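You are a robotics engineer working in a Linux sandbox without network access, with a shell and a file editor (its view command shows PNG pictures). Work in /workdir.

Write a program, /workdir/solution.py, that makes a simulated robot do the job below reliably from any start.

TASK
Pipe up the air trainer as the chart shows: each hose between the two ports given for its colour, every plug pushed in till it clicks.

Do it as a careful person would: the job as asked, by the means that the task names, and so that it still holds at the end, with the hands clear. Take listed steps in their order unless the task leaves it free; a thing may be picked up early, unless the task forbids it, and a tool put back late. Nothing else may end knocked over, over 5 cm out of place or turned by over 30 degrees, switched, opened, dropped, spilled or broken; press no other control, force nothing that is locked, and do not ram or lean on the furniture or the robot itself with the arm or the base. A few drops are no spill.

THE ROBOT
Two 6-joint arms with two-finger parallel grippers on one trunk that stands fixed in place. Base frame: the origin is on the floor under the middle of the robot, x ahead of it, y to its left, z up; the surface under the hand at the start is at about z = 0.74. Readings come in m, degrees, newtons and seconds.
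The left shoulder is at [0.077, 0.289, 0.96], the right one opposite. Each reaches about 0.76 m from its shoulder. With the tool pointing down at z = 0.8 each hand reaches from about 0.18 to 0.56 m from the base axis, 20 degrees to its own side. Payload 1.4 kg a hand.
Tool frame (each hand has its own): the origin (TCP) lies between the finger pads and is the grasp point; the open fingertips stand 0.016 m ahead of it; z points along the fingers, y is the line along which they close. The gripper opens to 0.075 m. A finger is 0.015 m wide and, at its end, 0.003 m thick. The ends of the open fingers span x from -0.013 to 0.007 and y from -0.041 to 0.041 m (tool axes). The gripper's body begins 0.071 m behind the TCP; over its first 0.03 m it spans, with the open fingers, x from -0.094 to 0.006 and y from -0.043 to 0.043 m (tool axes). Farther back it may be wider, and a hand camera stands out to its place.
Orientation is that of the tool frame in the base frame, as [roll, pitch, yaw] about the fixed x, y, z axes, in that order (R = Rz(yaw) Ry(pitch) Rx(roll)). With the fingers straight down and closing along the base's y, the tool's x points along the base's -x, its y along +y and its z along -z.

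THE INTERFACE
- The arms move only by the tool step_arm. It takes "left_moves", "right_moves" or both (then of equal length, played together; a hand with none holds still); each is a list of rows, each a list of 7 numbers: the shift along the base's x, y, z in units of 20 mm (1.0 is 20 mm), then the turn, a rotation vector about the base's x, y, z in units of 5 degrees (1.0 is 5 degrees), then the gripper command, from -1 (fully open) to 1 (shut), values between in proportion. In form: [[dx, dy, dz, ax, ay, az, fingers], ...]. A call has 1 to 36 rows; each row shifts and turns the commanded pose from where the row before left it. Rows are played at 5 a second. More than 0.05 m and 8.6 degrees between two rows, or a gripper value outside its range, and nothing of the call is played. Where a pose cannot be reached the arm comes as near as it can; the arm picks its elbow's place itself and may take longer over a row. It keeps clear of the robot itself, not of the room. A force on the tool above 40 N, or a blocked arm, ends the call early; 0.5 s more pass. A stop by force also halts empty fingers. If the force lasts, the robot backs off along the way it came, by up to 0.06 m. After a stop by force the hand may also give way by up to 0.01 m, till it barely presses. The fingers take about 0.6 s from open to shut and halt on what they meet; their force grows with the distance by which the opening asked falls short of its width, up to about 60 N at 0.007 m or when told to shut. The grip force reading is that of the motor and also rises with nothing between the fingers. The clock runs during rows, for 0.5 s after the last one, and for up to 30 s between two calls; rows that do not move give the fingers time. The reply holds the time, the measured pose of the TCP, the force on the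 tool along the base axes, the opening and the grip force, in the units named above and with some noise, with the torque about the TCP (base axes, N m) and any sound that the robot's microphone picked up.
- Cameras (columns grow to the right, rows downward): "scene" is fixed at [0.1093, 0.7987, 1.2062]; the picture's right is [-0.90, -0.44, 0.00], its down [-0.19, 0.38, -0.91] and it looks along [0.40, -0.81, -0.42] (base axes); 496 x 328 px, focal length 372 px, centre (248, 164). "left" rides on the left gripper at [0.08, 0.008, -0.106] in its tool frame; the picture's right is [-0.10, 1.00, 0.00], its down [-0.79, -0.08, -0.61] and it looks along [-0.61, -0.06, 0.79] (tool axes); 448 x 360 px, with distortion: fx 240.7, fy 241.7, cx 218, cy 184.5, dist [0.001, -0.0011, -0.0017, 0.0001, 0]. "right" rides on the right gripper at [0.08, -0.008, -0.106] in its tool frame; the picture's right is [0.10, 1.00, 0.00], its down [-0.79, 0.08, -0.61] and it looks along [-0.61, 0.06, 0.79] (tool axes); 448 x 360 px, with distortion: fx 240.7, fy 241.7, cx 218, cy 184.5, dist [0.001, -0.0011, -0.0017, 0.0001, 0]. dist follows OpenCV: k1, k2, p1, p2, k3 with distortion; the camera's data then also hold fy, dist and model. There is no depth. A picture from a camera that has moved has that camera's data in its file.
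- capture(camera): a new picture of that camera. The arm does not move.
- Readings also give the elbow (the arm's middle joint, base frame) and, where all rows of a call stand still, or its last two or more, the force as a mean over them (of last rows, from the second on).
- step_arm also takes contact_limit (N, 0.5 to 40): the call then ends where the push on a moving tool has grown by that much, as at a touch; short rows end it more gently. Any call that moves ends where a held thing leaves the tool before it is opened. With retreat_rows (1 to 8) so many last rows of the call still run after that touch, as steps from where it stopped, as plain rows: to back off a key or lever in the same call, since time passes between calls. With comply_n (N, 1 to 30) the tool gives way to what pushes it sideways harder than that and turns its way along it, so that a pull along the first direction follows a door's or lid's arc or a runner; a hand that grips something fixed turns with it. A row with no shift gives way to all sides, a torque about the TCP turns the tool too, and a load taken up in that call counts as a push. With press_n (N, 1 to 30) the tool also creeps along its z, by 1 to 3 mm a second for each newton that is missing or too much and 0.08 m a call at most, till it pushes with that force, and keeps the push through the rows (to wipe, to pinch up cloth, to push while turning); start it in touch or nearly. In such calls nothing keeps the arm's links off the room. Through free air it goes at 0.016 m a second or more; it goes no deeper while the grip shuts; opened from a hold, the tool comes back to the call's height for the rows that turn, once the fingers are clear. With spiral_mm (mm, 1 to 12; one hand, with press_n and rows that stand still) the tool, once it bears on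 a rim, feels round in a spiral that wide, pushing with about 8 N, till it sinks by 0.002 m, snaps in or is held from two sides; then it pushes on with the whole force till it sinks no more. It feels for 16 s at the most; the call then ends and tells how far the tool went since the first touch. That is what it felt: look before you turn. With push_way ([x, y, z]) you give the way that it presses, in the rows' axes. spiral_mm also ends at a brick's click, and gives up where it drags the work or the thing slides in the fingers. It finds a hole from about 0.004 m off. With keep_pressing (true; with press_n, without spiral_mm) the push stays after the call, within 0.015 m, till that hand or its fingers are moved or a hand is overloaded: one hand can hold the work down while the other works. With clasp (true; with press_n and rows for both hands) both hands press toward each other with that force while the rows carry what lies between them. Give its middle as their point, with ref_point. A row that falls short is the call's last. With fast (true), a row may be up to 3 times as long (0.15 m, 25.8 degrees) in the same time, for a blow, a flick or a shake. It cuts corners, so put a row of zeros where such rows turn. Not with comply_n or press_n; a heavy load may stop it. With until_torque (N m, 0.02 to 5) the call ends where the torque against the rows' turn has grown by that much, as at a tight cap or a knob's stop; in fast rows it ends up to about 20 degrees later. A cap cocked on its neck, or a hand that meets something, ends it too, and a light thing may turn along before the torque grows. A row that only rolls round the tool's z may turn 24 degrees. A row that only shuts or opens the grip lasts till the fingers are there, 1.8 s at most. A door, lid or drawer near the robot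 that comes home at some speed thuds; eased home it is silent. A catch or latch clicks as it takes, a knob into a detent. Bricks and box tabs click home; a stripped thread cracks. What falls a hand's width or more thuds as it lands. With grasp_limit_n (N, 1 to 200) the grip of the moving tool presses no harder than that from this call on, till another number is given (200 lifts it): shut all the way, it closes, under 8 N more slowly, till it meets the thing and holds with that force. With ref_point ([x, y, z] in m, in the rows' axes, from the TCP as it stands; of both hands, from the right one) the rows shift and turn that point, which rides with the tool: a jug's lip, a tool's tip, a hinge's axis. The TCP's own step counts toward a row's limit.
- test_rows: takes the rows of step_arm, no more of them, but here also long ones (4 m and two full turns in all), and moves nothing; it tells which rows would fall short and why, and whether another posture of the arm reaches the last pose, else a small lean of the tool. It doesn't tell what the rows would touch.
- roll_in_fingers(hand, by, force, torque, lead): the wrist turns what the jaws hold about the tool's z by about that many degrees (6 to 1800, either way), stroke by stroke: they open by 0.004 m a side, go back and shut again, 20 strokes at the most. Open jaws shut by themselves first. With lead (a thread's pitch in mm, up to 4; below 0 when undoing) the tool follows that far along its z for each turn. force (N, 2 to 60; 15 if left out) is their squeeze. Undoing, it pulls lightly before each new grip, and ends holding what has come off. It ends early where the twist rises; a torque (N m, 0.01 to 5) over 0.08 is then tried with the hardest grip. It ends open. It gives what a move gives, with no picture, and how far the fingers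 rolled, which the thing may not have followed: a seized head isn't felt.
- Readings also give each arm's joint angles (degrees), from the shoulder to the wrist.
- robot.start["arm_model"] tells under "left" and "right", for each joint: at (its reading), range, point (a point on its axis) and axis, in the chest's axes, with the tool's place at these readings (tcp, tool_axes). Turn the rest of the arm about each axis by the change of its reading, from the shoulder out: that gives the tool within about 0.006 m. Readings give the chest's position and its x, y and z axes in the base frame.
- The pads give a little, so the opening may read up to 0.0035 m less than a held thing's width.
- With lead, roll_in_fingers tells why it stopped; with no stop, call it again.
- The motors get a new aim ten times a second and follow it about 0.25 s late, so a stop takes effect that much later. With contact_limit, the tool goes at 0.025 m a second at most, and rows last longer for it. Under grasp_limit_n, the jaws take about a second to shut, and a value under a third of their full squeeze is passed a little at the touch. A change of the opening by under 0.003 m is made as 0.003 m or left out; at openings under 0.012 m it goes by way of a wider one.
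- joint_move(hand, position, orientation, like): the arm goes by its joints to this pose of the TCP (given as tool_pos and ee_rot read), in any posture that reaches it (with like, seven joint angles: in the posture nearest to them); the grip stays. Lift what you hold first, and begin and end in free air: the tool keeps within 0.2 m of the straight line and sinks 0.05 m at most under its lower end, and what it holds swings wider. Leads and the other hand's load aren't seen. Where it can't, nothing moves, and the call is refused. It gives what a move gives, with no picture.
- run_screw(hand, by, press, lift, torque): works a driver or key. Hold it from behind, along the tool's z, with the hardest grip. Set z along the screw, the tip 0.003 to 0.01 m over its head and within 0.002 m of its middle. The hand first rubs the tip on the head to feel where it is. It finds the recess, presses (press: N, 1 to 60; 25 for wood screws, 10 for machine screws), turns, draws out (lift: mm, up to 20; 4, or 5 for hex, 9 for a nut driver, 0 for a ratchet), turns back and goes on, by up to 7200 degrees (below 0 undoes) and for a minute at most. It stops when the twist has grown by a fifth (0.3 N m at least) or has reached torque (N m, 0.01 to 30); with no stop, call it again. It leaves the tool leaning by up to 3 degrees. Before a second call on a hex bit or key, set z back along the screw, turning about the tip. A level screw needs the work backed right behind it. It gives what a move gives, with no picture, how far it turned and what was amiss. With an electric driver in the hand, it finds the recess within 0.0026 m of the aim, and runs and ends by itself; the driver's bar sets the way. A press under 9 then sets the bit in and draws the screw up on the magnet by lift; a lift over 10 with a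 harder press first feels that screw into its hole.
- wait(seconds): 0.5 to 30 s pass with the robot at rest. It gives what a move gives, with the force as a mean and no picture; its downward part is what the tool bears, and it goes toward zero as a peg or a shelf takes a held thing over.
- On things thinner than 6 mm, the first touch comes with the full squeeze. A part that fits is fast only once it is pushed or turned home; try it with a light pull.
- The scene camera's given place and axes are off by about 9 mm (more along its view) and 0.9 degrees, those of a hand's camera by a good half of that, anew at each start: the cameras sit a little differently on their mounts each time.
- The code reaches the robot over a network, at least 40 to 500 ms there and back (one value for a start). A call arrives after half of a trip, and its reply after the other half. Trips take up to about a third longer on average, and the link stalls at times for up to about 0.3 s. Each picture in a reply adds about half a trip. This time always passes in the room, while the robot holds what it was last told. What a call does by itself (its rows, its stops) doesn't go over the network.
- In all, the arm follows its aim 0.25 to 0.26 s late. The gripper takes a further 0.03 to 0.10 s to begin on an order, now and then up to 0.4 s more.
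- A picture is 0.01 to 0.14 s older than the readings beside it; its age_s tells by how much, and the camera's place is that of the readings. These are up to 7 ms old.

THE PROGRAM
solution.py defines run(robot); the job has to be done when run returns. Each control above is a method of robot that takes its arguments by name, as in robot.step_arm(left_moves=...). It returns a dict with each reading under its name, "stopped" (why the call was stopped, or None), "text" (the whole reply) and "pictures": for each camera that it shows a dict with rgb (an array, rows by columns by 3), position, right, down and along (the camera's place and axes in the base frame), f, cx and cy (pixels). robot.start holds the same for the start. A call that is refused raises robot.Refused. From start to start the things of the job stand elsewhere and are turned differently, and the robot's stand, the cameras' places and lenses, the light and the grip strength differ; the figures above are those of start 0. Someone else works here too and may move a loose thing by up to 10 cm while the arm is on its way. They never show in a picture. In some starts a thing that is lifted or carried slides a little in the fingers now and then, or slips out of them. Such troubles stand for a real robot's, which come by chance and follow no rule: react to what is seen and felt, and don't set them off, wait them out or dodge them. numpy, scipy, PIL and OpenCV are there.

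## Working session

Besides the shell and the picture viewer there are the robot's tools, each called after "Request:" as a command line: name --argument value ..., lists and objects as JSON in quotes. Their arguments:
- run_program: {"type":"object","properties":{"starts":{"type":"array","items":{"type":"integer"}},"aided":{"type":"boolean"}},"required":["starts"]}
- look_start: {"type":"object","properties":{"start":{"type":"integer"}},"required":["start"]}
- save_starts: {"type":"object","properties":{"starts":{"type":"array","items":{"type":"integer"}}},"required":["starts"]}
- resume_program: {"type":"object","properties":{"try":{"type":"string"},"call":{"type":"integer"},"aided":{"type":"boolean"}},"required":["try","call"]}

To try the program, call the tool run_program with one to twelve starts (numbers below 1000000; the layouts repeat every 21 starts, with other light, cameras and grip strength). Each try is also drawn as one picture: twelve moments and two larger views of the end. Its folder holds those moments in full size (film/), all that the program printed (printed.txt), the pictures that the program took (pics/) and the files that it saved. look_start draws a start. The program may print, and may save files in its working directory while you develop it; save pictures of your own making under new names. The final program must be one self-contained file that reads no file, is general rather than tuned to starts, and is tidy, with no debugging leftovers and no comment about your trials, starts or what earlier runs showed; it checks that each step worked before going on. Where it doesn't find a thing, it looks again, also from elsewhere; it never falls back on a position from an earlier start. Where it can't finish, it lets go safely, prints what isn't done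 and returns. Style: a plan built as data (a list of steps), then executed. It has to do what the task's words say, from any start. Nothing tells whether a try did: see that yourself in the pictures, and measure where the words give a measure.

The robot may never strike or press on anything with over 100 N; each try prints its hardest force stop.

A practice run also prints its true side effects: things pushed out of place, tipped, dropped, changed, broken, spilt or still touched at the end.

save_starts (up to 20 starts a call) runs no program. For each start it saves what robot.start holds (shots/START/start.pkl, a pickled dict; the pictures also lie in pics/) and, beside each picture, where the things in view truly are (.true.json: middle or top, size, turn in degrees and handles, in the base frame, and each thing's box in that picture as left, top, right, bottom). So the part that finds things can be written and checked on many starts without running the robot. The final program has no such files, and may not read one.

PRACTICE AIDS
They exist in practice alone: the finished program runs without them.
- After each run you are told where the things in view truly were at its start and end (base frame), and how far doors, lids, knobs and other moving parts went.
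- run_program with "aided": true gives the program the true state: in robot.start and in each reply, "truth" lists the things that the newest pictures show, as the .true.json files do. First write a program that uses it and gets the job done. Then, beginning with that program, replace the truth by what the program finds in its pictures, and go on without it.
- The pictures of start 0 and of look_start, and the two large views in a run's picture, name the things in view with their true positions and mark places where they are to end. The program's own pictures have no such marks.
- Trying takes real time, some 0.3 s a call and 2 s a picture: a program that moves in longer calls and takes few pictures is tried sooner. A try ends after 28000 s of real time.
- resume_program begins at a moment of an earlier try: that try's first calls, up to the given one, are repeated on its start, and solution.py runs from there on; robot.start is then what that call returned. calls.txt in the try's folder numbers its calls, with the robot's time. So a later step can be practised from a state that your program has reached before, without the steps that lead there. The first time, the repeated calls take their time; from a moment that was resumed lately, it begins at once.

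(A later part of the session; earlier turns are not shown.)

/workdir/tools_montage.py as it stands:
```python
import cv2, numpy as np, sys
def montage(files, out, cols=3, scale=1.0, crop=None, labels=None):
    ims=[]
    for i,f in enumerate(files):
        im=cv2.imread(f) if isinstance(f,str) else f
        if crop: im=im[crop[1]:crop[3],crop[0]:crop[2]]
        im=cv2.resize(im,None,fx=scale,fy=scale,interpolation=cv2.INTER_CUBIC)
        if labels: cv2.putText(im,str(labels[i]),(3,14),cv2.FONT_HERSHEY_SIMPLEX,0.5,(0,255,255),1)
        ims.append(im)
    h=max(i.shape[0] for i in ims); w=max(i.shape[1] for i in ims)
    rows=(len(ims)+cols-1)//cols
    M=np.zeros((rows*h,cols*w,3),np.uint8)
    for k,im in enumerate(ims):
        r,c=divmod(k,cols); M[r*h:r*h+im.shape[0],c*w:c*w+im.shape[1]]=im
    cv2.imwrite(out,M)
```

Request:
run_program --starts '[1,3,4,9,13,19]' --aided true

```text
start 1: the program ran to its end; ended at 9 s after 12 calls; force stops 0; side effects: none; picture: runs/012_start1/film.png
truly, at the start (base frame, m): blue hose middle [0.575, 0.553, 0.743]; blue hose plug middle [0.46, 0.574, 0.747], turned -87.0 degrees; blue hose plug middle [0.463, 0.519, 0.747], turned -87.0 degrees; green hose middle [0.461, 0.38, 0.743]; green hose plug middle [0.374, 0.36, 0.747], turned -58.0 degrees; green hose plug middle [0.403, 0.312, 0.747], turned -58.0 degrees; red hose middle [0.496, -0.159, 0.743]; red hose plug middle [0.403, -0.171, 0.747], turned -60.0 degrees; red hose plug middle [0.431, -0.219, 0.747], turned -60.0 degrees; yellow hose middle [0.612, -0.301, 0.743]; yellow hose plug middle [0.52, -0.307, 0.747], turned -69.0 degrees; yellow hose plug middle [0.54, -0.359, 0.747], turned -69.0 degrees; trainer push button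 middle [0.475, 0.14, 0.799], slid to -0.0 (shut 0.0, open 0.004)
truly, at the end (base frame, m): blue hose middle [0.575, 0.553, 0.743]; blue hose plug middle [0.46, 0.574, 0.747], turned -87.0 degrees; blue hose plug middle [0.463, 0.519, 0.747], turned -87.0 degrees; green hose middle [0.461, 0.38, 0.743]; green hose plug middle [0.374, 0.36, 0.747], turned -58.0 degrees; green hose plug middle [0.403, 0.312, 0.747], turned -58.0 degrees; red hose middle [0.496, -0.159, 0.743]; red hose plug middle [0.403, -0.171, 0.747], turned -60.0 degrees; red hose plug middle [0.431, -0.219, 0.747], turned -60.0 degrees; yellow hose middle [0.612, -0.301, 0.743]; yellow hose plug middle [0.52, -0.307, 0.747], turned -69.0 degrees; yellow hose plug middle [0.54, -0.359, 0.747], turned -69.0 degrees; trainer push button middle [0.475, 0.14, 0.799], slid to -0.0 (shut 0.0, open 0.004); piping chart middle [0.756, -0.009, 0.873], turned -101.0 degrees
truly, parts that move: trainer push button slides from 0 (shut) to 4 (open) mm: -0 at the start, -0 to -0 on the way, -0 at the end
1 left 2.4 err [-1.7 -1.1  0.3] None []
1 right 2.4 err [-4.7 -1.4 -1.1] None []
4 left 4.6 err [-3.  -2.5 -0.3] None []
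4 right 4.6 err [-2.  -0.7  2. ] None []
7 left 6.8 err [-2.3  0.7  0.2] None []
7 right 6.8 err [-1.6 -1.3 -4.1] None []
10 left 8.9 err [ 0.8  3.8 -1.7] None []
10 right 8.9 err [-1.9 -2.2 -2.9] None []
real 1798416235.2851567 15.870937824249268

start 3: the program ran to its end; ended at 11 s after 12 calls; force stops 0; side effects: none; picture: runs/012_start3/film.png
truly, at the start (base frame, m): blue hose middle [0.587, 0.305, 0.743]; blue hose plug middle [0.491, 0.371, 0.747], turned -111.0 degrees; green hose middle [0.596, 0.206, 0.743]; green hose plug middle [0.539, 0.264, 0.747], turned -128.0 degrees; green hose plug middle [0.504, 0.22, 0.747], turned -128.0 degrees; red hose middle [0.505, -0.313, 0.743]; red hose plug middle [0.417, -0.287, 0.747], turned -89.0 degrees; red hose plug middle [0.418, -0.343, 0.747], turned -89.0 degrees; yellow hose middle [0.606, -0.412, 0.743]; yellow hose plug middle [0.517, -0.435, 0.747], turned -58.0 degrees; yellow hose plug middle [0.547, -0.483, 0.747], turned -58.0 degrees; trainer push button middle [0.475, -0.01, 0.799], slid to -0.0 (shut 0.0, open 0.004)
truly, at the end (base frame, m): blue hose middle [0.587, 0.305, 0.743]; blue hose plug middle [0.491, 0.371, 0.747], turned -111.0 degrees; blue hose plug middle [0.471, 0.319, 0.747], turned -111.0 degrees; green hose middle [0.596, 0.206, 0.743]; green hose plug middle [0.539, 0.264, 0.747], turned -128.0 degrees; green hose plug middle [0.504, 0.22, 0.747], turned -128.0 degrees; red hose middle [0.505, -0.313, 0.743]; red hose plug middle [0.417, -0.287, 0.747], turned -89.0 degrees; red hose plug middle [0.418, -0.343, 0.747], turned -89.0 degrees; yellow hose middle [0.606, -0.412, 0.743]; yellow hose plug middle [0.517, -0.435, 0.747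], turned -58.0 degrees; yellow hose plug middle [0.547, -0.483, 0.747], turned -58.0 degrees; trainer push button middle [0.475, -0.01, 0.799], slid to -0.0 (shut 0.0, open 0.004); piping chart middle [0.814, -0.097, 0.873], turned -90.0 degrees
truly, parts that move: trainer push button slides from 0 (shut) to 4 (open) mm: -0 at the start, -0 to -0 on the way, -0 at the end
1 left 1.7 err [-3.   0.6 -0.2] None []
1 right 1.7 err [-1.7 -1.1  0. ] None []
4 left 4.6 err [-3.4 -0.9  0.7] None []
4 right 4.6 err [-4.3 -1.6  3.8] None []
7 left 7.5 err [-2.5 -1.4 -2.8] None []
7 right 7.5 err [-3.5 -3.4 -3.3] None []
10 left 10.2 err [ 3.   3.  -0.5] None []
10 right 10.2 err [-4.9 -0.1 -1.2] None []
real 1798416217.5114799 19.27527165412903

start 4: the program ran to its end; ended at 10 s after 12 calls; force stops 0; side effects: none; picture: runs/012_start4/film.png
truly, at the start (base frame, m): blue hose middle [0.433, 0.413, 0.743]; blue hose plug middle [0.321, 0.448, 0.747], turned -94.0 degrees; blue hose plug middle [0.318, 0.392, 0.747], turned -94.0 degrees; green hose middle [0.407, 0.23, 0.743]; green hose plug middle [0.334, 0.217, 0.747], turned -82.0 degrees; green hose plug middle [0.342, 0.162, 0.747], turned -82.0 degrees; red hose middle [0.572, -0.264, 0.743]; red hose plug middle [0.478, -0.263, 0.747], turned -75.0 degrees; red hose plug middle [0.499, -0.315, 0.747], turned -73.0 degrees; yellow hose middle [0.462, -0.353, 0.743]; yellow hose plug middle [0.405, -0.282, 0.747], turned -124.0 degrees; yellow hose plug middle [0.373, -0.328, 0.747], turned -124.0 degrees; trainer push button middle [0.475, 0.04, 0.799], slid to -0.0 (shut 0.0, open 0.004)
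truly, at the end (base frame, m): blue hose middle [0.433, 0.413, 0.743]; blue hose plug middle [0.321, 0.448, 0.747], turned -94.0 degrees; blue hose plug middle [0.318, 0.392, 0.747], turned -94.0 degrees; green hose middle [0.407, 0.23, 0.743]; green hose plug middle [0.334, 0.217, 0.747], turned -82.0 degrees; green hose plug middle [0.342, 0.162, 0.747], turned -82.0 degrees; red hose middle [0.572, -0.264, 0.743]; red hose plug middle [0.478, -0.263, 0.747], turned -75.0 degrees; red hose plug middle [0.499, -0.315, 0.747], turned -73.0 degrees; yellow hose middle [0.462, -0.353, 0.743]; yellow hose plug middle [0.405, -0.282, 0.747], turned -124.0 degrees; trainer push button middle [0.475, 0.04, 0.799], slid to -0.0 (shut 0.0, open 0.004); piping chart middle [0.792, 0.002, 0.873], turned -93.0 degrees
truly, parts that move: trainer push button slides from 0 (shut) to 4 (open) mm: -0 at the start, -0 to -0 on the way, -0 at the end
1 left 2.2 err [-3.4  0.7 -0.1] None []
1 right 2.2 err [-0.9 -1.  -1.2] None []
4 left 4.8 err [-3.3  0.5  0.9] None []
4 right 4.8 err [-2.9  0.1  0.6] None []
7 left 7.4 err [-2.9  0.8 -0.6] None []
7 right 7.4 err [-1.7 -1.5 -3.3] None []
10 left 9.8 err [2.4 0.7 0.6] None []
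10 right 9.8 err [-2.2 -0.9 -1.5] None []
real 1798416217.3923752 19.030361652374268

start 9: the program ran to its end; ended at 10 s after 12 calls; force stops 0; side effects: none; picture: runs/012_start9/film.png
truly, at the start (base frame, m): blue hose middle [0.503, 0.337, 0.743]; blue hose plug middle [0.425, 0.423, 0.747], turned -124.0 degrees; blue hose plug middle [0.393, 0.377, 0.747], turned -124.0 degrees; green hose middle [0.464, 0.215, 0.771]; green hose plug middle [0.408, 0.272, 0.747], turned -108.0 degrees; green hose plug middle [0.39, 0.219, 0.747], turned -108.0 degrees; red hose middle [0.526, -0.256, 0.743]; red hose plug middle [0.432, -0.25, 0.747], turned -72.0 degrees; red hose plug middle [0.449, -0.303, 0.747], turned -72.0 degrees; yellow hose middle [0.61, -0.361, 0.743]; yellow hose plug middle [0.518, -0.361, 0.747], turned -73.0 degrees; yellow hose plug middle [0.534, -0.414, 0.747], turned -73.0 degrees; trainer push button middle [0.475, 0.04, 0.799], slid to -0.0 (shut 0.0, open 0.004)
truly, at the end (base frame, m): blue hose middle [0.503, 0.337, 0.743]; blue hose plug middle [0.425, 0.423, 0.747], turned -124.0 degrees; blue hose plug middle [0.393, 0.377, 0.747], turned -124.0 degrees; green hose middle [0.464, 0.215, 0.771]; green hose plug middle [0.408, 0.272, 0.747], turned -108.0 degrees; green hose plug middle [0.39, 0.219, 0.747], turned -108.0 degrees; red hose plug middle [0.432, -0.25, 0.747], turned -72.0 degrees; red hose plug middle [0.449, -0.303, 0.747], turned -72.0 degrees; yellow hose middle [0.61, -0.361, 0.743]; yellow hose plug middle [0.518, -0.361, 0.747], turned -73.0 degrees; yellow hose plug middle [0.534, -0.414, 0.747], turned -73.0 degrees; trainer push button middle [0.475, 0.04, 0.799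], slid to -0.0 (shut 0.0, open 0.004); piping chart middle [0.79, -0.002, 0.873], turned -81.0 degrees
truly, parts that move: trainer push button slides from 0 (shut) to 4 (open) mm: -0 at the start, -0 to -0 on the way, -0 at the end
1 left 2.2 err [-2.9  1.9  0.9] None []
1 right 2.2 err [-1.9 -0.7 -1. ] None []
4 left 4.8 err [-4.3  0.4  2.7] None []
4 right 4.8 err [-2.   1.9  0.6] None []
7 left 7.3 err [-3.3 -0.3 -2. ] None []
7 right 7.3 err [-2.4 -1.4 -4.5] None []
10 left 9.6 err [3.7 2.7 1.8] None []
10 right 9.6 err [-3.7  0.1 -2.3] None []
real 1798416236.836571 16.004376888275146

start 13: the program ran to its end; ended at 12 s after 12 calls; force stops 0; side effects: none; picture: runs/012_start13/film.png
truly, at the start (base frame, m): blue hose middle [0.515, 0.431, 0.743]; blue hose plug middle [0.407, 0.476, 0.747], turned -98.0 degrees; blue hose plug middle [0.4, 0.42, 0.747], turned -99.0 degrees; green hose middle [0.605, 0.376, 0.744]; green hose plug middle [0.515, 0.39, 0.747], turned -80.0 degrees; green hose plug middle [0.526, 0.334, 0.747], turned -80.0 degrees; red hose middle [0.635, -0.234, 0.743]; red hose plug middle [0.572, -0.301, 0.747], turned -61.0 degrees; yellow hose middle [0.528, -0.26, 0.743]; yellow hose plug middle [0.438, -0.241, 0.747], turned -84.0 degrees; yellow hose plug middle [0.444, -0.297, 0.747], turned -85.0 degrees; trainer push button middle [0.475, 0.09, 0.799], slid to -0.0 (shut 0.0, open 0.004)
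truly, at the end (base frame, m): blue hose middle [0.515, 0.431, 0.743]; blue hose plug middle [0.407, 0.476, 0.747], turned -98.0 degrees; blue hose plug middle [0.4, 0.42, 0.747], turned -99.0 degrees; green hose middle [0.605, 0.376, 0.744]; green hose plug middle [0.515, 0.39, 0.747], turned -80.0 degrees; green hose plug middle [0.526, 0.334, 0.747], turned -80.0 degrees; red hose middle [0.635, -0.234, 0.743]; red hose plug middle [0.544, -0.252, 0.747], turned -61.0 degrees; red hose plug middle [0.572, -0.301, 0.747], turned -61.0 degrees; yellow hose middle [0.528, -0.26, 0.743]; yellow hose plug middle [0.438, -0.241, 0.747], turned -84.0 degrees; yellow hose plug middle [0.444, -0.297, 0.747], turned -85.0 degrees; trainer push button middle [0.475, 0.09, 0.799], slid to -0.0 (shut 0.0, open 0.004); piping chart middle [0.761, -0.035, 0.873], turned -83.0 degrees
truly, parts that move: trainer push button slides from 0 (shut) to 4 (open) mm: -0 at the start, -0 to -0 on the way, -0 at the end
1 left 2.3 err [-2.  -0.7  0.1] None []
1 right 2.3 err [-2.1 -2.2 -1.3] None []
4 left 5.4 err [-1.3  0.9 -0.5] None []
4 right 5.4 err [1.1 4.3 2.8] None []
7 left 8.4 err [-2.1  2.1  0.8] None []
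7 right 8.4 err [-2.9 -1.9 -2.5] None []
10 left 11.3 err [ 3.1  1.  -0.2] None []
10 right 11.3 err [-3.  -0.4 -1.8] None []
real 1798416216.1955285 20.47804546356201

start 19: the program ran to its end; ended at 9 s after 12 calls; force stops 0; side effects: none; picture: runs/012_start19/film.png
truly, at the start (base frame, m): blue hose middle [0.469, 0.398, 0.743]; blue hose plug middle [0.353, 0.389, 0.747], turned -72.0 degrees; blue hose plug middle [0.37, 0.336, 0.747], turned -72.0 degrees; green hose middle [0.546, 0.379, 0.745]; green hose plug middle [0.46, 0.404, 0.747], turned -88.0 degrees; green hose plug middle [0.463, 0.348, 0.747], turned -87.0 degrees; red hose middle [0.451, -0.199, 0.759]; red hose plug middle [0.399, -0.123, 0.747], turned -115.0 degrees; red hose plug middle [0.376, -0.174, 0.747], turned -114.0 degrees; yellow hose middle [0.508, -0.249, 0.743]; yellow hose plug middle [0.418, -0.229, 0.747], turned -86.0 degrees; yellow hose plug middle [0.422, -0.285, 0.747], turned -86.0 degrees; trainer push button middle [0.475, 0.09, 0.799], slid to -0.0 (shut 0.0, open 0.004)
truly, at the end (base frame, m): blue hose middle [0.469, 0.398, 0.743]; blue hose plug middle [0.353, 0.389, 0.747], turned -72.0 degrees; blue hose plug middle [0.37, 0.336, 0.747], turned -72.0 degrees; green hose middle [0.546, 0.379, 0.745]; green hose plug middle [0.46, 0.404, 0.747], turned -88.0 degrees; green hose plug middle [0.463, 0.348, 0.747], turned -87.0 degrees; red hose middle [0.451, -0.199, 0.759]; red hose plug middle [0.399, -0.123, 0.747], turned -115.0 degrees; red hose plug middle [0.376, -0.174, 0.747], turned -114.0 degrees; yellow hose middle [0.508, -0.249, 0.743]; yellow hose plug middle [0.418, -0.229, 0.747], turned -86.0 degrees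; yellow hose plug middle [0.422, -0.285, 0.747], turned -86.0 degrees; trainer push button middle [0.475, 0.09, 0.799], slid to -0.0 (shut 0.0, open 0.004); piping chart middle [0.813, -0.077, 0.873], turned -86.0 degrees
truly, parts that move: trainer push button slides from 0 (shut) to 4 (open) mm: -0 at the start, -0 to -0 on the way, -0 at the end
1 left 2.0 err [-1.5  0.1 -1.8] None []
1 right 2.0 err [-0.5 -2.5  1. ] None []
4 left 4.2 err [-2.4  0.2  0.1] None []
4 right 4.2 err [-2.2 -0.4  3.2] None []
7 left 6.5 err [-3.2  0.6  0.1] None []
7 right 6.5 err [-2.1 -2.7 -3.4] None []
10 left 8.5 err [3.5 1.  0.8] None []
10 right 8.5 err [-4.1  1.  -0.6] None []
real 1798416217.118606 16.145118713378906
```

```bash
cd /workdir; ls runs; tail -n 1 runs/01[2-9]*/printed.txt; cat runs/012*/printed.txt | cut -c1-200; python3 -c "
from tools_montage import *
import glob
f=[]
for d in sorted(glob.glob('runs/01[2-9]*'))[:2]: f+=sorted(glob.glob(d+'/pics/*.png'))[3:]
montage(f,'tmp/m1.png',4,1.0,labels=[x[5:].replace('/pics/',' ') for x in f])
"
```

```text
002_start1
004_start0
005_start0
006_start0
007_start0
008_start0
009_start0
010_start0
011_start0
012_start1
012_start13
012_start19
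012_start3
012_start4
012_start9
==> runs/012_start1/printed.txt <==
real 1798416235.2851567 15.870937824249268

==> runs/012_start13/printed.txt <==
real 1798416216.1955285 20.47804546356201

==> runs/012_start19/printed.txt <==
real 1798416217.118606 16.145118713378906

==> runs/012_start3/printed.txt <==
real 1798416217.5114799 19.27527165412903

==> runs/012_start4/printed.txt <==
real 1798416217.3923752 19.030361652374268

==> runs/012_start9/printed.txt <==
real 1798416236.836571 16.004376888275146
1 left 2.4 err [-1.7 -1.1  0.3] None []
1 right 2.4 err [-4.7 -1.4 -1.1] None []
4 left 4.6 err [-3.  -2.5 -0.3] None []
4 right 4.6 err [-2.  -0.7  2. ] None []
7 left 6.8 err [-2.3  0.7  0.2] None []
7 right 6.8 err [-1.6 -1.3 -4.1] None []
10 left 8.9 err [ 0.8  3.8 -1.7] None []
10 right 8.9 err [-1.9 -2.2 -2.9] None []
real 1798416235.2851567 15.870937824249268
1 left 2.3 err [-2.  -0.7  0.1] None []
1 right 2.3 err [-2.1 -2.2 -1.3] None []
4 left 5.4 err [-1.3  0.9 -0.5] None []
4 right 5.4 err [1.1 4.3 2.8] None []
7 left 8.4 err [-2.1  2.1  0.8] None []
7 right 8.4 err [-2.9 -1.9 -2.5] None []
10 left 11.3 err [ 3.1  1.  -0.2] None []
10 right 11.3 err [-3.  -0.4 -1.8] None []
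real 1798416216.1955285 20.47804546356201
1 left 2.0 err [-1.5  0.1 -1.8] None []
1 right 2.0 err [-0.5 -2.5  1. ] None []
4 left 4.2 err [-2.4  0.2  0.1] None []
4 right 4.2 err [-2.2 -0.4  3.2] None []
7 left 6.5 err [-3.2  0.6  0.1] None []
7 right 6.5 err [-2.1 -2.7 -3.4] None []
10 left 8.5 err [3.5 1.  0.8] None []
10 right 8.5 err [-4.1  1.  -0.6] None []
real 1798416217.118606 16.145118713378906
1 left 1.7 err [-3.   0.6 -0.2] None []
1 right 1.7 err [-1.7 -1.1  0. ] None []
4 left 4.6 err [-3.4 -0.9  0.7] None []
4 right 4.6 err [-4.3 -1.6  3.8] None []
7 left 7.5 err [-2.5 -1.4 -2.8] None []
7 right 7.5 err [-3.5 -3.4 -3.3] None []
10 left 10.2 err [ 3.   3.  -0.5] None []
10 right 10.2 err [-4.9 -0.1 -1.2] None []
real 1798416217.5114799 19.27527165412903
1 left 2.2 err [-3.4  0.7 -0.1] None []
1 right 2.2 err [-0.9 -1.  -1.2] None []
4 left 4.8 err [-3.3  0.5  0.9] None []
4 right 4.8 err [-2.9  0.1  0.6] None []
7 left 7.4 err [-2.9  0.8 -0.6] None []
7 right 7.4 err [-1.7 -1.5 -3.3] None []
10 left 9.8 err [2.4 0.7 0.6] None []
10 right 9.8 err [-2.2 -0.9 -1.5] None []
real 1798416217.3923752 19.030361652374268
1 left 2.2 err [-2.9  1.9  0.9] None []
1 right 2.2 err [-1.9 -0.7 -1. ] None []
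4 left 4.8 err [-4.3  0.4  2.7] None []
4 right 4.8 err [-2.   1.9  0.6] None []
7 left 7.3 err [-3.3 -0.3 -2. ] None []
7 right 7.3 err [-2.4 -1.4 -4.5] None []
10 left 9.6 err [3.7 2.7 1.8] None []
10 right 9.6 err [-3.7  0.1 -2.3] None []
real 1798416236.836571 16.004376888275146
```

View /workdir/tmp/m1.png

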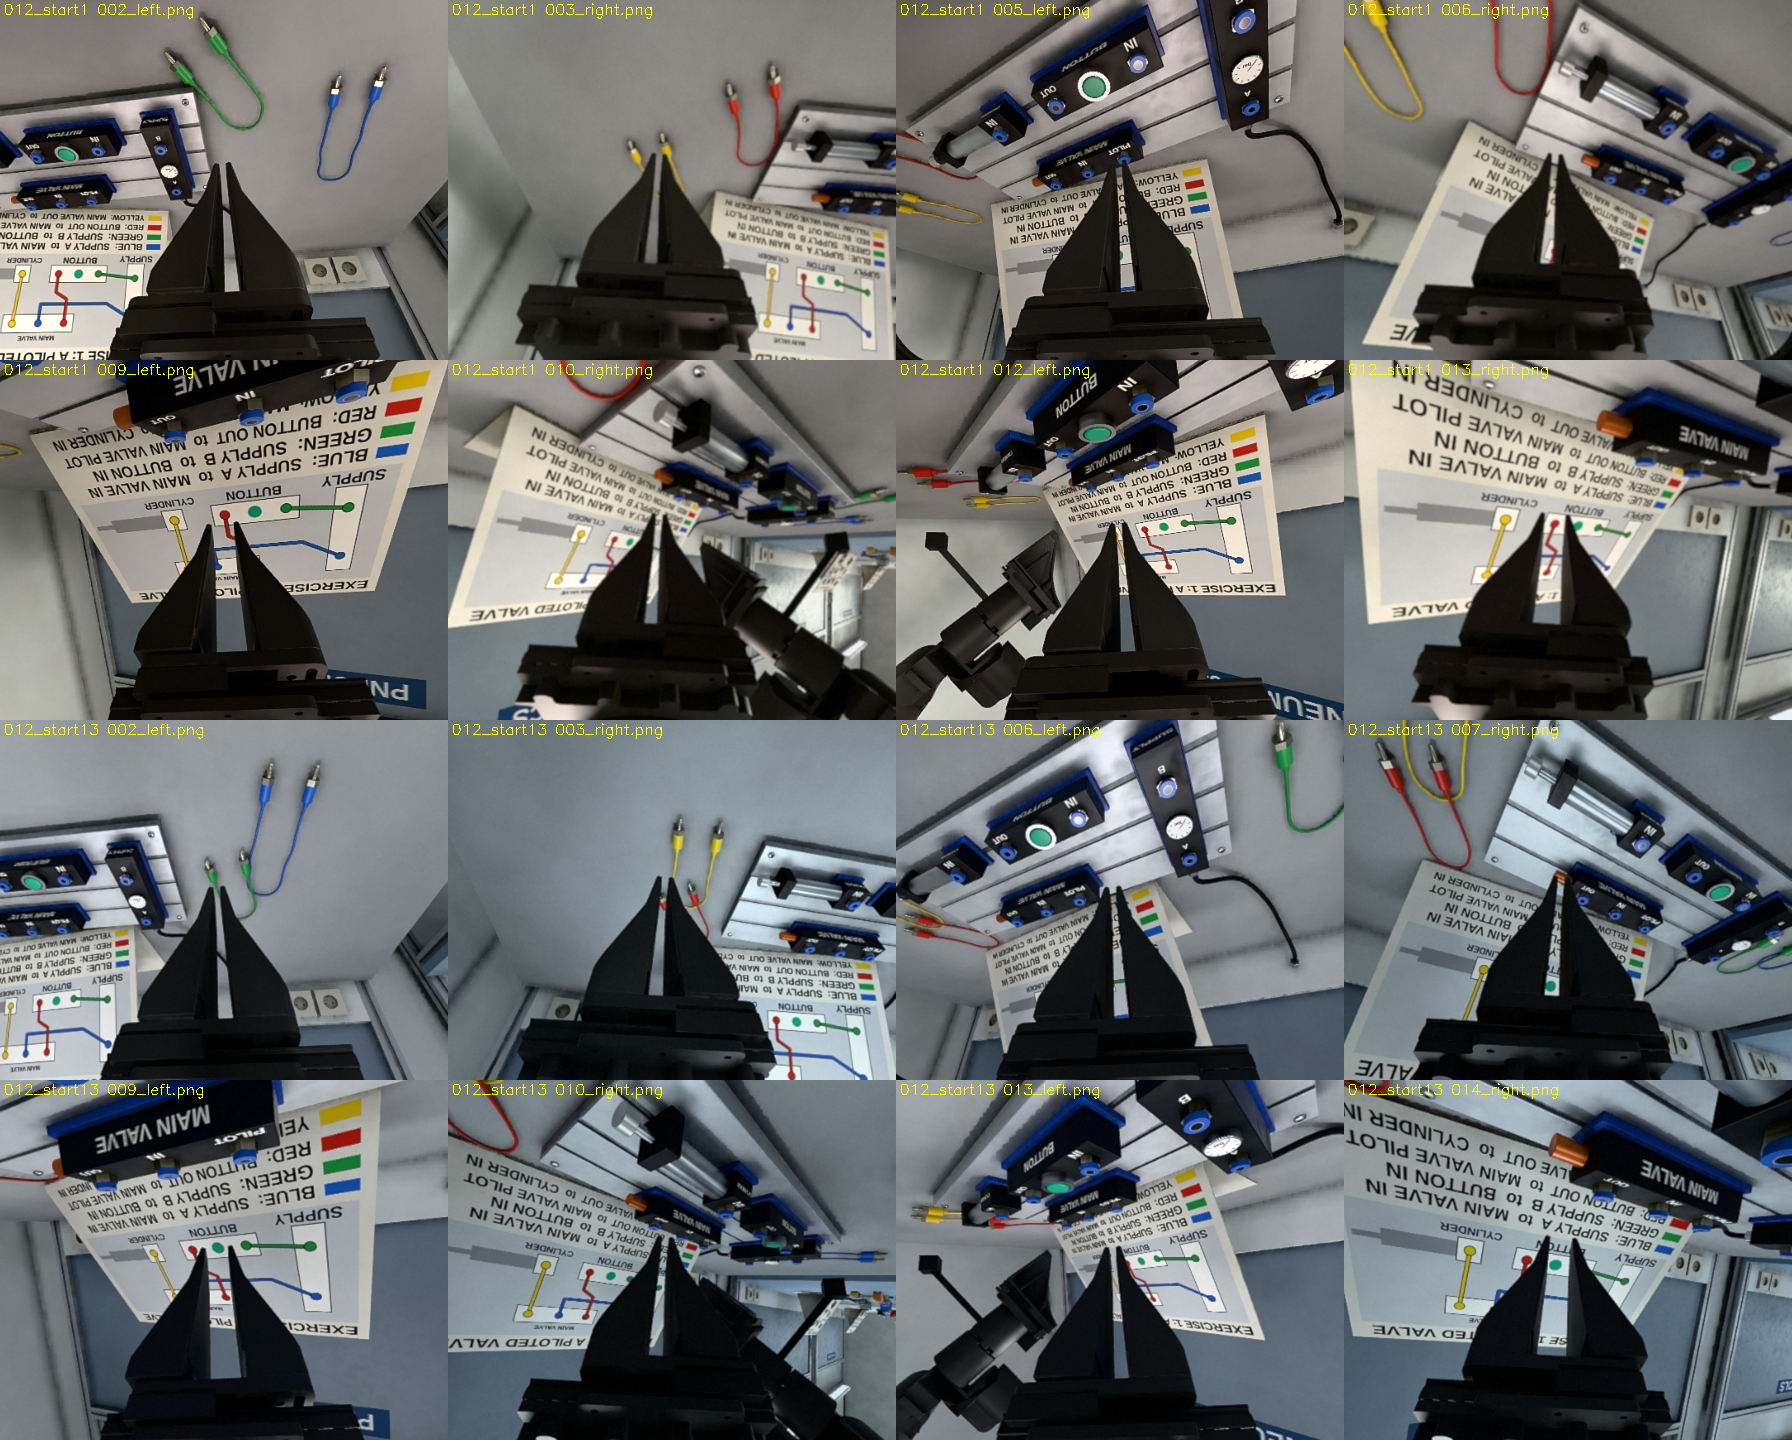

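```bash
cd /workdir; ls; ls dev runs; cat dev/kin.py dev/base.py; cat v.sh tools_montage.py
```

```text
dev
pics
runs
shots
solution.py
start0
tmp
tools_montage.py
v.sh
dev:
ba0.py
base.py
e1.py
e2.py
e3.py
e4.py
e5.py
e6.py
kin.py
model0.pkl
model0.py
reach.py
t.py

runs:
002_start1
004_start0
005_start0
006_start0
007_start0
008_start0
009_start0
010_start0
011_start0
012_start1
012_start13
012_start19
012_start3
012_start4
012_start9
import numpy as np
import cv2
from scipy.spatial.transform import Rotation as Rot
UP=np.array([0.,0,1])
def rotv(v): return Rot.from_rotvec(v).as_matrix()
def logr(R): return Rot.from_matrix(R).as_rotvec()
def unit(v):
    v=np.asarray(v,float); return v/np.linalg.norm(v,axis=-1,keepdims=True)
def wrap(a): return (a+np.pi)%(2*np.pi)-np.pi
class Arm:
    """closed form kinematics"""
    def __init__(s,start,side):
        m=start['arm_model'][side]; k=[0,1,3,4,5,6]
        s.q0=np.radians(np.array(m['at'])[k]); s.lim=np.radians(np.array(m['range'])[k])
        P=np.array(m['point'])[k]+np.array(start['chest position']); A=unit(np.array(m['axis'])[k])
        p0=np.array(m['tcp'])+np.array(start['chest position']); R0=Rot.from_matrix(np.array(m['tool_axes']).T).as_matrix()
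        s.P,s.A,s.p0,s.R0=P,A,p0,R0
        W=P[4]+A[4]*((P[5]-P[4])@A[4])
        s.w=R0.T@(W-p0); s.base=np.r_[P[0,:2],P[1,2]]
        out=np.cross(A[1],UP); pl=lambda v:complex(v@out,v[2])
        s.sh=pl(P[1]-s.base); s.links=[abs(pl(P[2]-P[1])),abs(pl(P[3]-P[2])),abs(pl(W-P[3]))]
        s.sign=np.ones(6); s.zero=np.zeros(6)
        g0=s.angles(p0,R0)[0]
        for i in range(6):
            q=s.q0.copy(); q[i]+=0.05
            s.sign[i]=np.sign(wrap(s.angles(*s.fk(q))[0][i]-g0[i]))
        s.zero=g0
    def fk(s,q):
        R=np.eye(3); t=np.zeros(3)
        for i in range(6):
            Ri=rotv(s.A[i]*(q[i]-s.q0[i]))
            t=t+R@(s.P[i]-Ri@s.P[i]); R=R@Ri
        return R@s.p0+t,R@s.R0
    def angles(s,p,R):
        W=p+R@s.w-s.base
        az=np.arctan2(W[...,1],W[...,0]); c,n=np.cos(az),np.sin(az); o=np.zeros_like(c)
        out=np.stack([c,n,o],-1); side=np.stack([-n,c,o],-1)
        z=R[...,2]; dot=lambda a,b:(a*b).sum(-1)
        yaw=np.arcsin(np.clip(dot(z,side),-1,1)); pitch=np.arctan2(z[...,2],dot(z,out))
        a,b,h=s.links
        v=dot(W,out)+1j*W[...,2]-s.sh-h*np.exp(1j*pitch); d=np.abs(v)
        up=np.angle(v)+np.arccos(np.clip((a*a+d*d-b*b)/(2*a*d),-1,1))
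        fore=np.angle(v-a*np.exp(1j*up))
        ax=out*np.sin(pitch)[...,None]-UP*np.cos(pitch)[...,None]
        roll=np.arctan2(dot(np.cross(ax,R[...,0]),z),dot(ax,R[...,0]))
        return np.stack([az,up,fore-up,pitch-fore,yaw,roll],-1),a+b-d
    def ik(s,p,R):
        g,spare=s.angles(np.asarray(p,float),R)
        mid=s.lim.mean(1)
        q=mid+wrap(s.q0+s.sign*(g-s.zero)-mid)
        m=np.degrees(np.minimum(q-s.lim[:,0],s.lim[:,1]-q).min(-1))
        return q,np.minimum(m,spare*1000)
def tool(az,lean,roll=0):
    """fingers lean (deg) from straight down toward azimuth az; camera on the near/lower side"""
    R=np.diag([-1.,1,-1])
    return rotv([0,0,np.radians(az)])@rotv([0,-np.radians(lean),0])@R@rotv([0,0,np.radians(roll)])
def jac(s,q):
    R=np.eye(3); t=np.zeros(3); ps=[];ax=[]
    for i in range(6):
        ps.append(R@s.P[i]+t); ax.append(R@s.A[i])
        Ri=rotv(s.A[i]*(q[i]-s.q0[i]))
        t=t+R@(s.P[i]-Ri@s.P[i]); R=R@Ri
    p=R@s.p0+t
    return np.array([np.r_[np.cross(a,p-o),a] for a,o in zip(ax,ps)]).T
Arm.jac=jac
import pickle, time
class Ctl:
    def __init__(s,robot,model=None):
        s.r=robot; s.last=robot.start; s.log=[('start',{},robot.start)]
        s.arm={h:Arm(robot.start if 'arm_model' in robot.start else model,h) for h in ('left','right')}
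        s.cmd={h:s.pose(h) for h in ('left','right')}
        s.g={h:1-2*min(1,s.last[h+'_opening']/0.075) for h in ('left','right')}
        s.truth=robot.start.get('truth')
    def call(s,name,**kw):
        r=getattr(s.r,name)(**kw); s.log.append((name,kw,r))
        if 'left_tool_pos' in r: s.last=r
        if 'truth' in r: s.truth=r['truth']
        return r
    def pose(s,h):
        return np.array(s.last[h+'_tool_pos']),Rot.from_euler('xyz',s.last[h+'_ee_rot'],degrees=True).as_matrix()
    def notes(s,r):
        return [l for l in r['text'].split('\n') if not any(l.startswith(k) for k in ('t:','left_','right_','chest','left joints','right joints'))]
    def move(s,h,p=None,R=None,g=None,step=0.03,turn=6,still=0,**kw):
        p0,R0=s.cmd[h]
        p=p0 if p is None else np.asarray(p,float); R=R0 if R is None else R
        if g is not None: s.g[h]=g
        d=p-p0; w=np.degrees(logr(R@R0.T))
        n=max(1,int(np.ceil(max(np.linalg.norm(d)/step,np.linalg.norm(w)/turn))))
        n=min(n,36-still)
        m=min(s.arm[h].ik(p0+d*t,rotv(np.radians(w)*t)@R0)[1] for t in np.linspace(0,1,n+1))
        rows=[[float(x) for x in (*(d/n/0.02),*(w/n/5),s.g[h])]]*n+[[0,0,0,0,0,0,s.g[h]]]*still
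        r=s.call('step_arm',**{h+'_moves':rows},**kw)
        p1,R1=s.pose(h)
        s.cmd[h]=(p,R)
        if r['stopped'] or 'out of reach' in r['text'] or 'press_n' in kw: s.cmd[h]=(p1,R1)
        print(len(s.log)-1,h,'t',r['t'],'to',np.round(p,4),'m %.0f'%m,'err mm',np.round((p1-p)*1e3,1),'deg',np.round(np.degrees(logr(R1@R.T)),1),'F',r[h+'_contact_force'],'open',r[h+'_opening'],r[h+'_grip_force'],'stop',r['stopped'],s.notes(r))
        return r
    def cap(s,c):
        return s.call('capture',camera=c)
    def plugs(s,col):
        return [t for t in s.truth if t['name']==col+' hose plug']
    def show(s,col):
        for t in s.truth:
            if t['name'].startswith(col): print('     ',{k:v for k,v in t.items() if k not in ('box','size','foot_top_z')})
    def save(s,name='log.pkl'):
        pickle.dump(s.log,open(name,'wb'))
def opening(w): return 1-2*w/0.075
def settle(c,h,p,R,n=4,tol=0.0006):
    c.move(h,p,R,step=0.02,still=1)
    for k in range(n):
        e=p-c.pose(h)[0]
        if np.linalg.norm(e[:2])<tol and abs(e[2])<0.002: break
        c.move(h,c.cmd[h][0]+e*0.8,R,still=1)
def jgo(c,goals,grips=None,step=0.04,turn=8,still=1):
    """joint-space move of one or both hands"""
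    tr={}
    for h,(p,R) in goals.items():
        A=c.arm[h]; q0=A.ik(*c.cmd[h])[0]; q1,m=A.ik(np.array(p,float),R)
        if m<2: print('UNREACHABLE',h,p,m)
        tr[h]=(q0,q1)
    for n in range(1,36):
        rows={}; ok=True
        for h,(q0,q1) in tr.items():
            P=[c.cmd[h]]+[c.arm[h].fk(q0+(q1-q0)*k/n) for k in range(1,n)]+[(np.array(goals[h][0],float),goals[h][1])]
            if grips and h in grips: c.g[h]=grips[h]
            rr=[]
            for (a,Ra),(b,Rb) in zip(P,P[1:]):
                w=np.degrees(logr(Rb@Ra.T)); ok&=np.linalg.norm(b-a)<step and np.linalg.norm(w)<turn
                rr.append([float(x) for x in (*((b-a)/0.02),*(w/5),c.g[h])])
            rows[h+'_moves']=rr+[[0,0,0,0,0,0,c.g[h]]]*still
        if ok: break
    r=c.call('step_arm',**rows)
    for h in goals:
        c.cmd[h]=(np.array(goals[h][0],float),goals[h][1])
        if r['stopped'] or 'out of reach' in r['text']: c.cmd[h]=c.pose(h)
        print(len(c.log)-1,h,r['t'],'err',np.round((c.pose(h)[0]-goals[h][0])*1e3,1),r['stopped'],c.notes(r))
    return r
#!/bin/bash
# montage of a run's pictures: v.sh RUN first count [cols] [scale]
python3 - "$@" <<'P'
import sys,glob
from tools_montage import *
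a=sys.argv[1:]
d=sorted(glob.glob('runs/'+a[0]+'*'))[-1]
f=sorted(glob.glob(d+'/pics/*.png'))
print(d,len(f))
f=f[int(a[1]):][:int(a[2])]
montage(f,'tmp/m1.png',int(a[3]) if len(a)>3 else 4,float(a[4]) if len(a)>4 else 1.0,labels=[x.split('/')[-1] for x in f])
P
import cv2, numpy as np, sys
def montage(files, out, cols=3, scale=1.0, crop=None, labels=None):
    ims=[]
    for i,f in enumerate(files):
        im=cv2.imread(f) if isinstance(f,str) else f
        if crop: im=im[crop[1]:crop[3],crop[0]:crop[2]]
        im=cv2.resize(im,None,fx=scale,fy=scale,interpolation=cv2.INTER_CUBIC)
        if labels: cv2.putText(im,str(labels[i]),(3,14),cv2.FONT_HERSHEY_SIMPLEX,0.5,(0,255,255),1)
        ims.append(im)
    h=max(i.shape[0] for i in ims); w=max(i.shape[1] for i in ims)
    rows=(len(ims)+cols-1)//cols
    M=np.zeros((rows*h,cols*w,3),np.uint8)
    for k,im in enumerate(ims):
        r,c=divmod(k,cols); M[r*h:r*h+im.shape[0],c*w:c*w+im.shape[1]]=im
    cv2.imwrite(out,M)
```

```bash
cd /workdir; cat dev/e6.py; cat dev/ba0.py; cat shots/0/pics/*scene*.true.json 2>/dev/null | head -150; ls shots/0 shots/0/pics
```

```text
def run(robot):
    c=Ctl(robot); t0=time.time()
    try:
        def both(): c.cap('left'); c.cap('right')
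        jgo(c,{'left':([0.38,0.36,0.97],tool(0,10)),'right':([0.38,-0.31,0.97],tool(0,10))},{'left':0.9,'right':0.9}); both()
        jgo(c,{'left':([0.47,0.17,0.93],tool(-20,15)),'right':([0.47,-0.12,0.93],tool(20,15))}); both()
        jgo(c,{'left':([0.55,0.05,0.87],tool(-15,60)),'right':([0.44,-0.14,0.89],tool(40,50))},{'left':0.65}); both()
        jgo(c,{'left':([0.44,0.18,0.89],tool(-40,50)),'right':([0.55,-0.07,0.87],tool(20,60))},{'left':0.9,'right':0.65}); both()
        print('real',t0,time.time()-t0)
    finally:
        c.save()
import sys; sys.path.insert(0,'dev')
from kin import *
import json
from scipy.optimize import least_squares
P='runs/004_start0/pics/'
obs={'010_left':dict(bO=(15,147),bI=(129,143),B=(239,149),A=(240,230),btn=(69,146)),
'012_left':dict(bO=(72,149),bI=(187,141),B=(301,143),mO=(39,243),btn=(127,145)),
'015_left':dict(C=(39,153),bO=(127,134),bI=(242,112),B=(364,102),A=(345,193),mP=(195,217),btn=(183,122)),
'028_right':dict(C=(302,189),bO=(374,193),btn=(414,195)),
'030_right':dict(bO=(346,172),mO=(247,249),btn=(390,173),bI=(433,177)),
'017_left':dict(C=(151,146),bO=(223,121),bI=(379,73),btn=(289,99)),
'032_right':dict(C=(136,86),bO=(242,119),mO=(101,134),mI=(158,145),mP=(204,153),btn=(286,131),bI=(315,141))}
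cams={}
for k in obs:
    im=cv2.imread(P+k+'.png').astype(float); j=json.load(open(P+k+'.json')); cams[k]=j
    for n,(u,v) in obs[k].items():
        if k[:3] in('017','032'): continue
        for it in range(5):
            yy,xx=np.mgrid[:360,:448]
            if n=='btn': w=(np.hypot(xx-u,yy-v)<16)*np.clip(im[...,1]-im[...,2]-30,0,30)
            else: w=(np.hypot(xx-u,yy-v)<4.5)*np.clip(70-(im[...,0]-im[...,2]),0,40)
            u,v=(w*xx).sum()/w.sum(),(w*yy).sum()/w.sum()
        obs[k][n]=(u,v)
names=['A','B','bI','bO','mP','mI','mO','C']
X0=np.array([[.56,.15],[.475,.15],[.475,.075],[.475,.005],[.55,.03],[.55,0],[.55,-.04],[.475,-.07]])
def pts(x):
    D={n:np.r_[x[2*i:2*i+2],x[16]] for i,n in enumerate(names)}; D['btn']=np.array([.475,.04,x[17]]); return D
def res(x):
    D=pts(x); r=[]
    for i,k in enumerate(obs):
        j=cams[k]; e=x[18+6*i:24+6*i]; R=rotv(e[3:])@np.array([j['right'],j['down'],j['along']]).T; c=np.array(j['position'])+e[:3]
        for n,uv in obs[k].items():
            q=R.T@(D[n]-c); r+=list((np.array([j['f']*q[0]/q[2]+j['cx'],j['fy']*q[1]/q[2]+j['cy']])-uv)/0.7)
        r+=list(e[:3]/0.006)+list(e[3:]/0.04)
    r+=[(x[17]-0.802)/0.003,(x[4]-x[6])/0.0003]
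    return np.array(r)
s=least_squares(res,np.r_[X0.ravel(),.797,.802,np.zeros(6*len(obs))],x_scale=0.01)
for n,p in pts(s.x).items(): print(n,np.round(p,4))
print(s.cost)
for i,k in enumerate(obs): print(k,np.round(s.x[18+6*i:21+6*i]*1e3,1),np.round(np.degrees(s.x[21+6*i:24+6*i]),1))
{"time_s": 0.0, "things": [{"name": "blue hose", "centre": [0.475, 0.349, 0.743], "corners": [[0.39, 0.389, 0.747], [0.382, 0.333, 0.747], [0.542, 0.32, 0.742], [0.551, 0.359, 0.742]], "top_z": 0.747, "box": [149, 250, 231, 297]}, {"name": "blue hose plug", "centre": [0.367, 0.392, 0.747], "size": [0.014, 0.014, 0.05], "yaw": -98.0, "tilt": 90, "foot_top_z": [0.74, 0.754], "box": [211, 294, 236, 310]}, {"name": "blue hose plug", "centre": [0.359, 0.337, 0.747], "size": [0.014, 0.014, 0.05], "yaw": -98.0, "tilt": 90, "foot_top_z": [0.74, 0.754], "box": [231, 275, 255, 289]}, {"name": "green hose", "centre": [0.51, 0.26, 0.743], "corners": [[0.452, 0.289, 0.747], [0.445, 0.234, 0.747], [0.548, 0.239, 0.742], [0.549, 0.284, 0.742]], "top_z": 0.747, "box": [173, 229, 227, 253]}, {"name": "green hose plug", "centre": [0.429, 0.292, 0.747], "size": [0.014, 0.014, 0.05], "yaw": -97.0, "tilt": 90, "foot_top_z": [0.74, 0.754], "box": [210, 251, 232, 263]}, {"name": "green hose plug", "centre": [0.422, 0.237, 0.747], "size": [0.014, 0.014, 0.05], "yaw": -97.0, "tilt": 90, "foot_top_z": [0.74, 0.754], "box": [227, 237, 248, 248]}, {"name": "red hose", "centre": [0.536, -0.309, 0.743], "corners": [[0.581, -0.29, 0.742], [0.47, -0.285, 0.747], [0.473, -0.341, 0.747], [0.581, -0.327, 0.742]], "top_z": 0.747, "box": [267, 144, 303, 153]}, {"name": "red hose plug", "centre": [0.447, -0.287, 0.747], "size": [0.014, 0.014, 0.05], "yaw": -86.0, "tilt": 90, "foot_top_z": [0.74, 0.754], "box": [298, 151, 314, 156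]}, {"name": "red hose plug", "centre": [0.45, -0.342, 0.747], "size": [0.014, 0.014, 0.05], "yaw": -86.0, "tilt": 90, "foot_top_z": [0.74, 0.754], "box": [303, 145, 318, 150]}, {"name": "yellow hose", "centre": [0.502, -0.436, 0.743], "corners": [[0.544, -0.408, 0.742], [0.434, -0.417, 0.747], [0.441, -0.472, 0.747], [0.546, -0.45, 0.742]], "top_z": 0.747, "box": [289, 135, 323, 142]}, {"name": "yellow hose plug", "centre": [0.411, -0.42, 0.747], "size": [0.014, 0.014, 0.05], "yaw": -82.0, "tilt": 90, "foot_top_z": [0.74, 0.754], "box": [321, 140, 335, 145]}, {"name": "yellow hose plug", "centre": [0.418, -0.475, 0.747], "size": [0.014, 0.014, 0.05], "yaw": -83.0, "tilt": 90, "foot_top_z": [0.74, 0.754], "box": [323, 135, 337, 140]}, {"name": "trainer push button", "centre": [0.475, 0.04, 0.799], "moves": "slides", "axis": [0.0, 0.0, -1.0], "now": -0.0, "shut_open": [0.0, 0.004]}]}shots/0:
pics
start.pkl

shots/0/pics:
000_left.json
000_left.png
000_left.true.json
000_right.json
000_right.png
000_right.true.json
000_scene.json
000_scene.png
000_scene.true.json
```

```bash
cd /workdir; ./v.sh 012_start3 0 12 4 1.0; ls runs/012_start3 runs/012_start3/pics
```

```text
runs/012_start3 11
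runs/012_start3:
calls.txt
film
film.png
log.pkl
pics
printed.txt
solution.py

runs/012_start3/pics:
000_left.json
000_left.png
000_right.json
000_right.png
000_scene.json
000_scene.png
002_left.json
002_left.png
003_right.json
003_right.png
005_left.json
005_left.png
006_right.json
006_right.png
009_left.json
009_left.png
010_right.json
010_right.png
012_left.json
012_left.png
014_right.json
014_right.png
```

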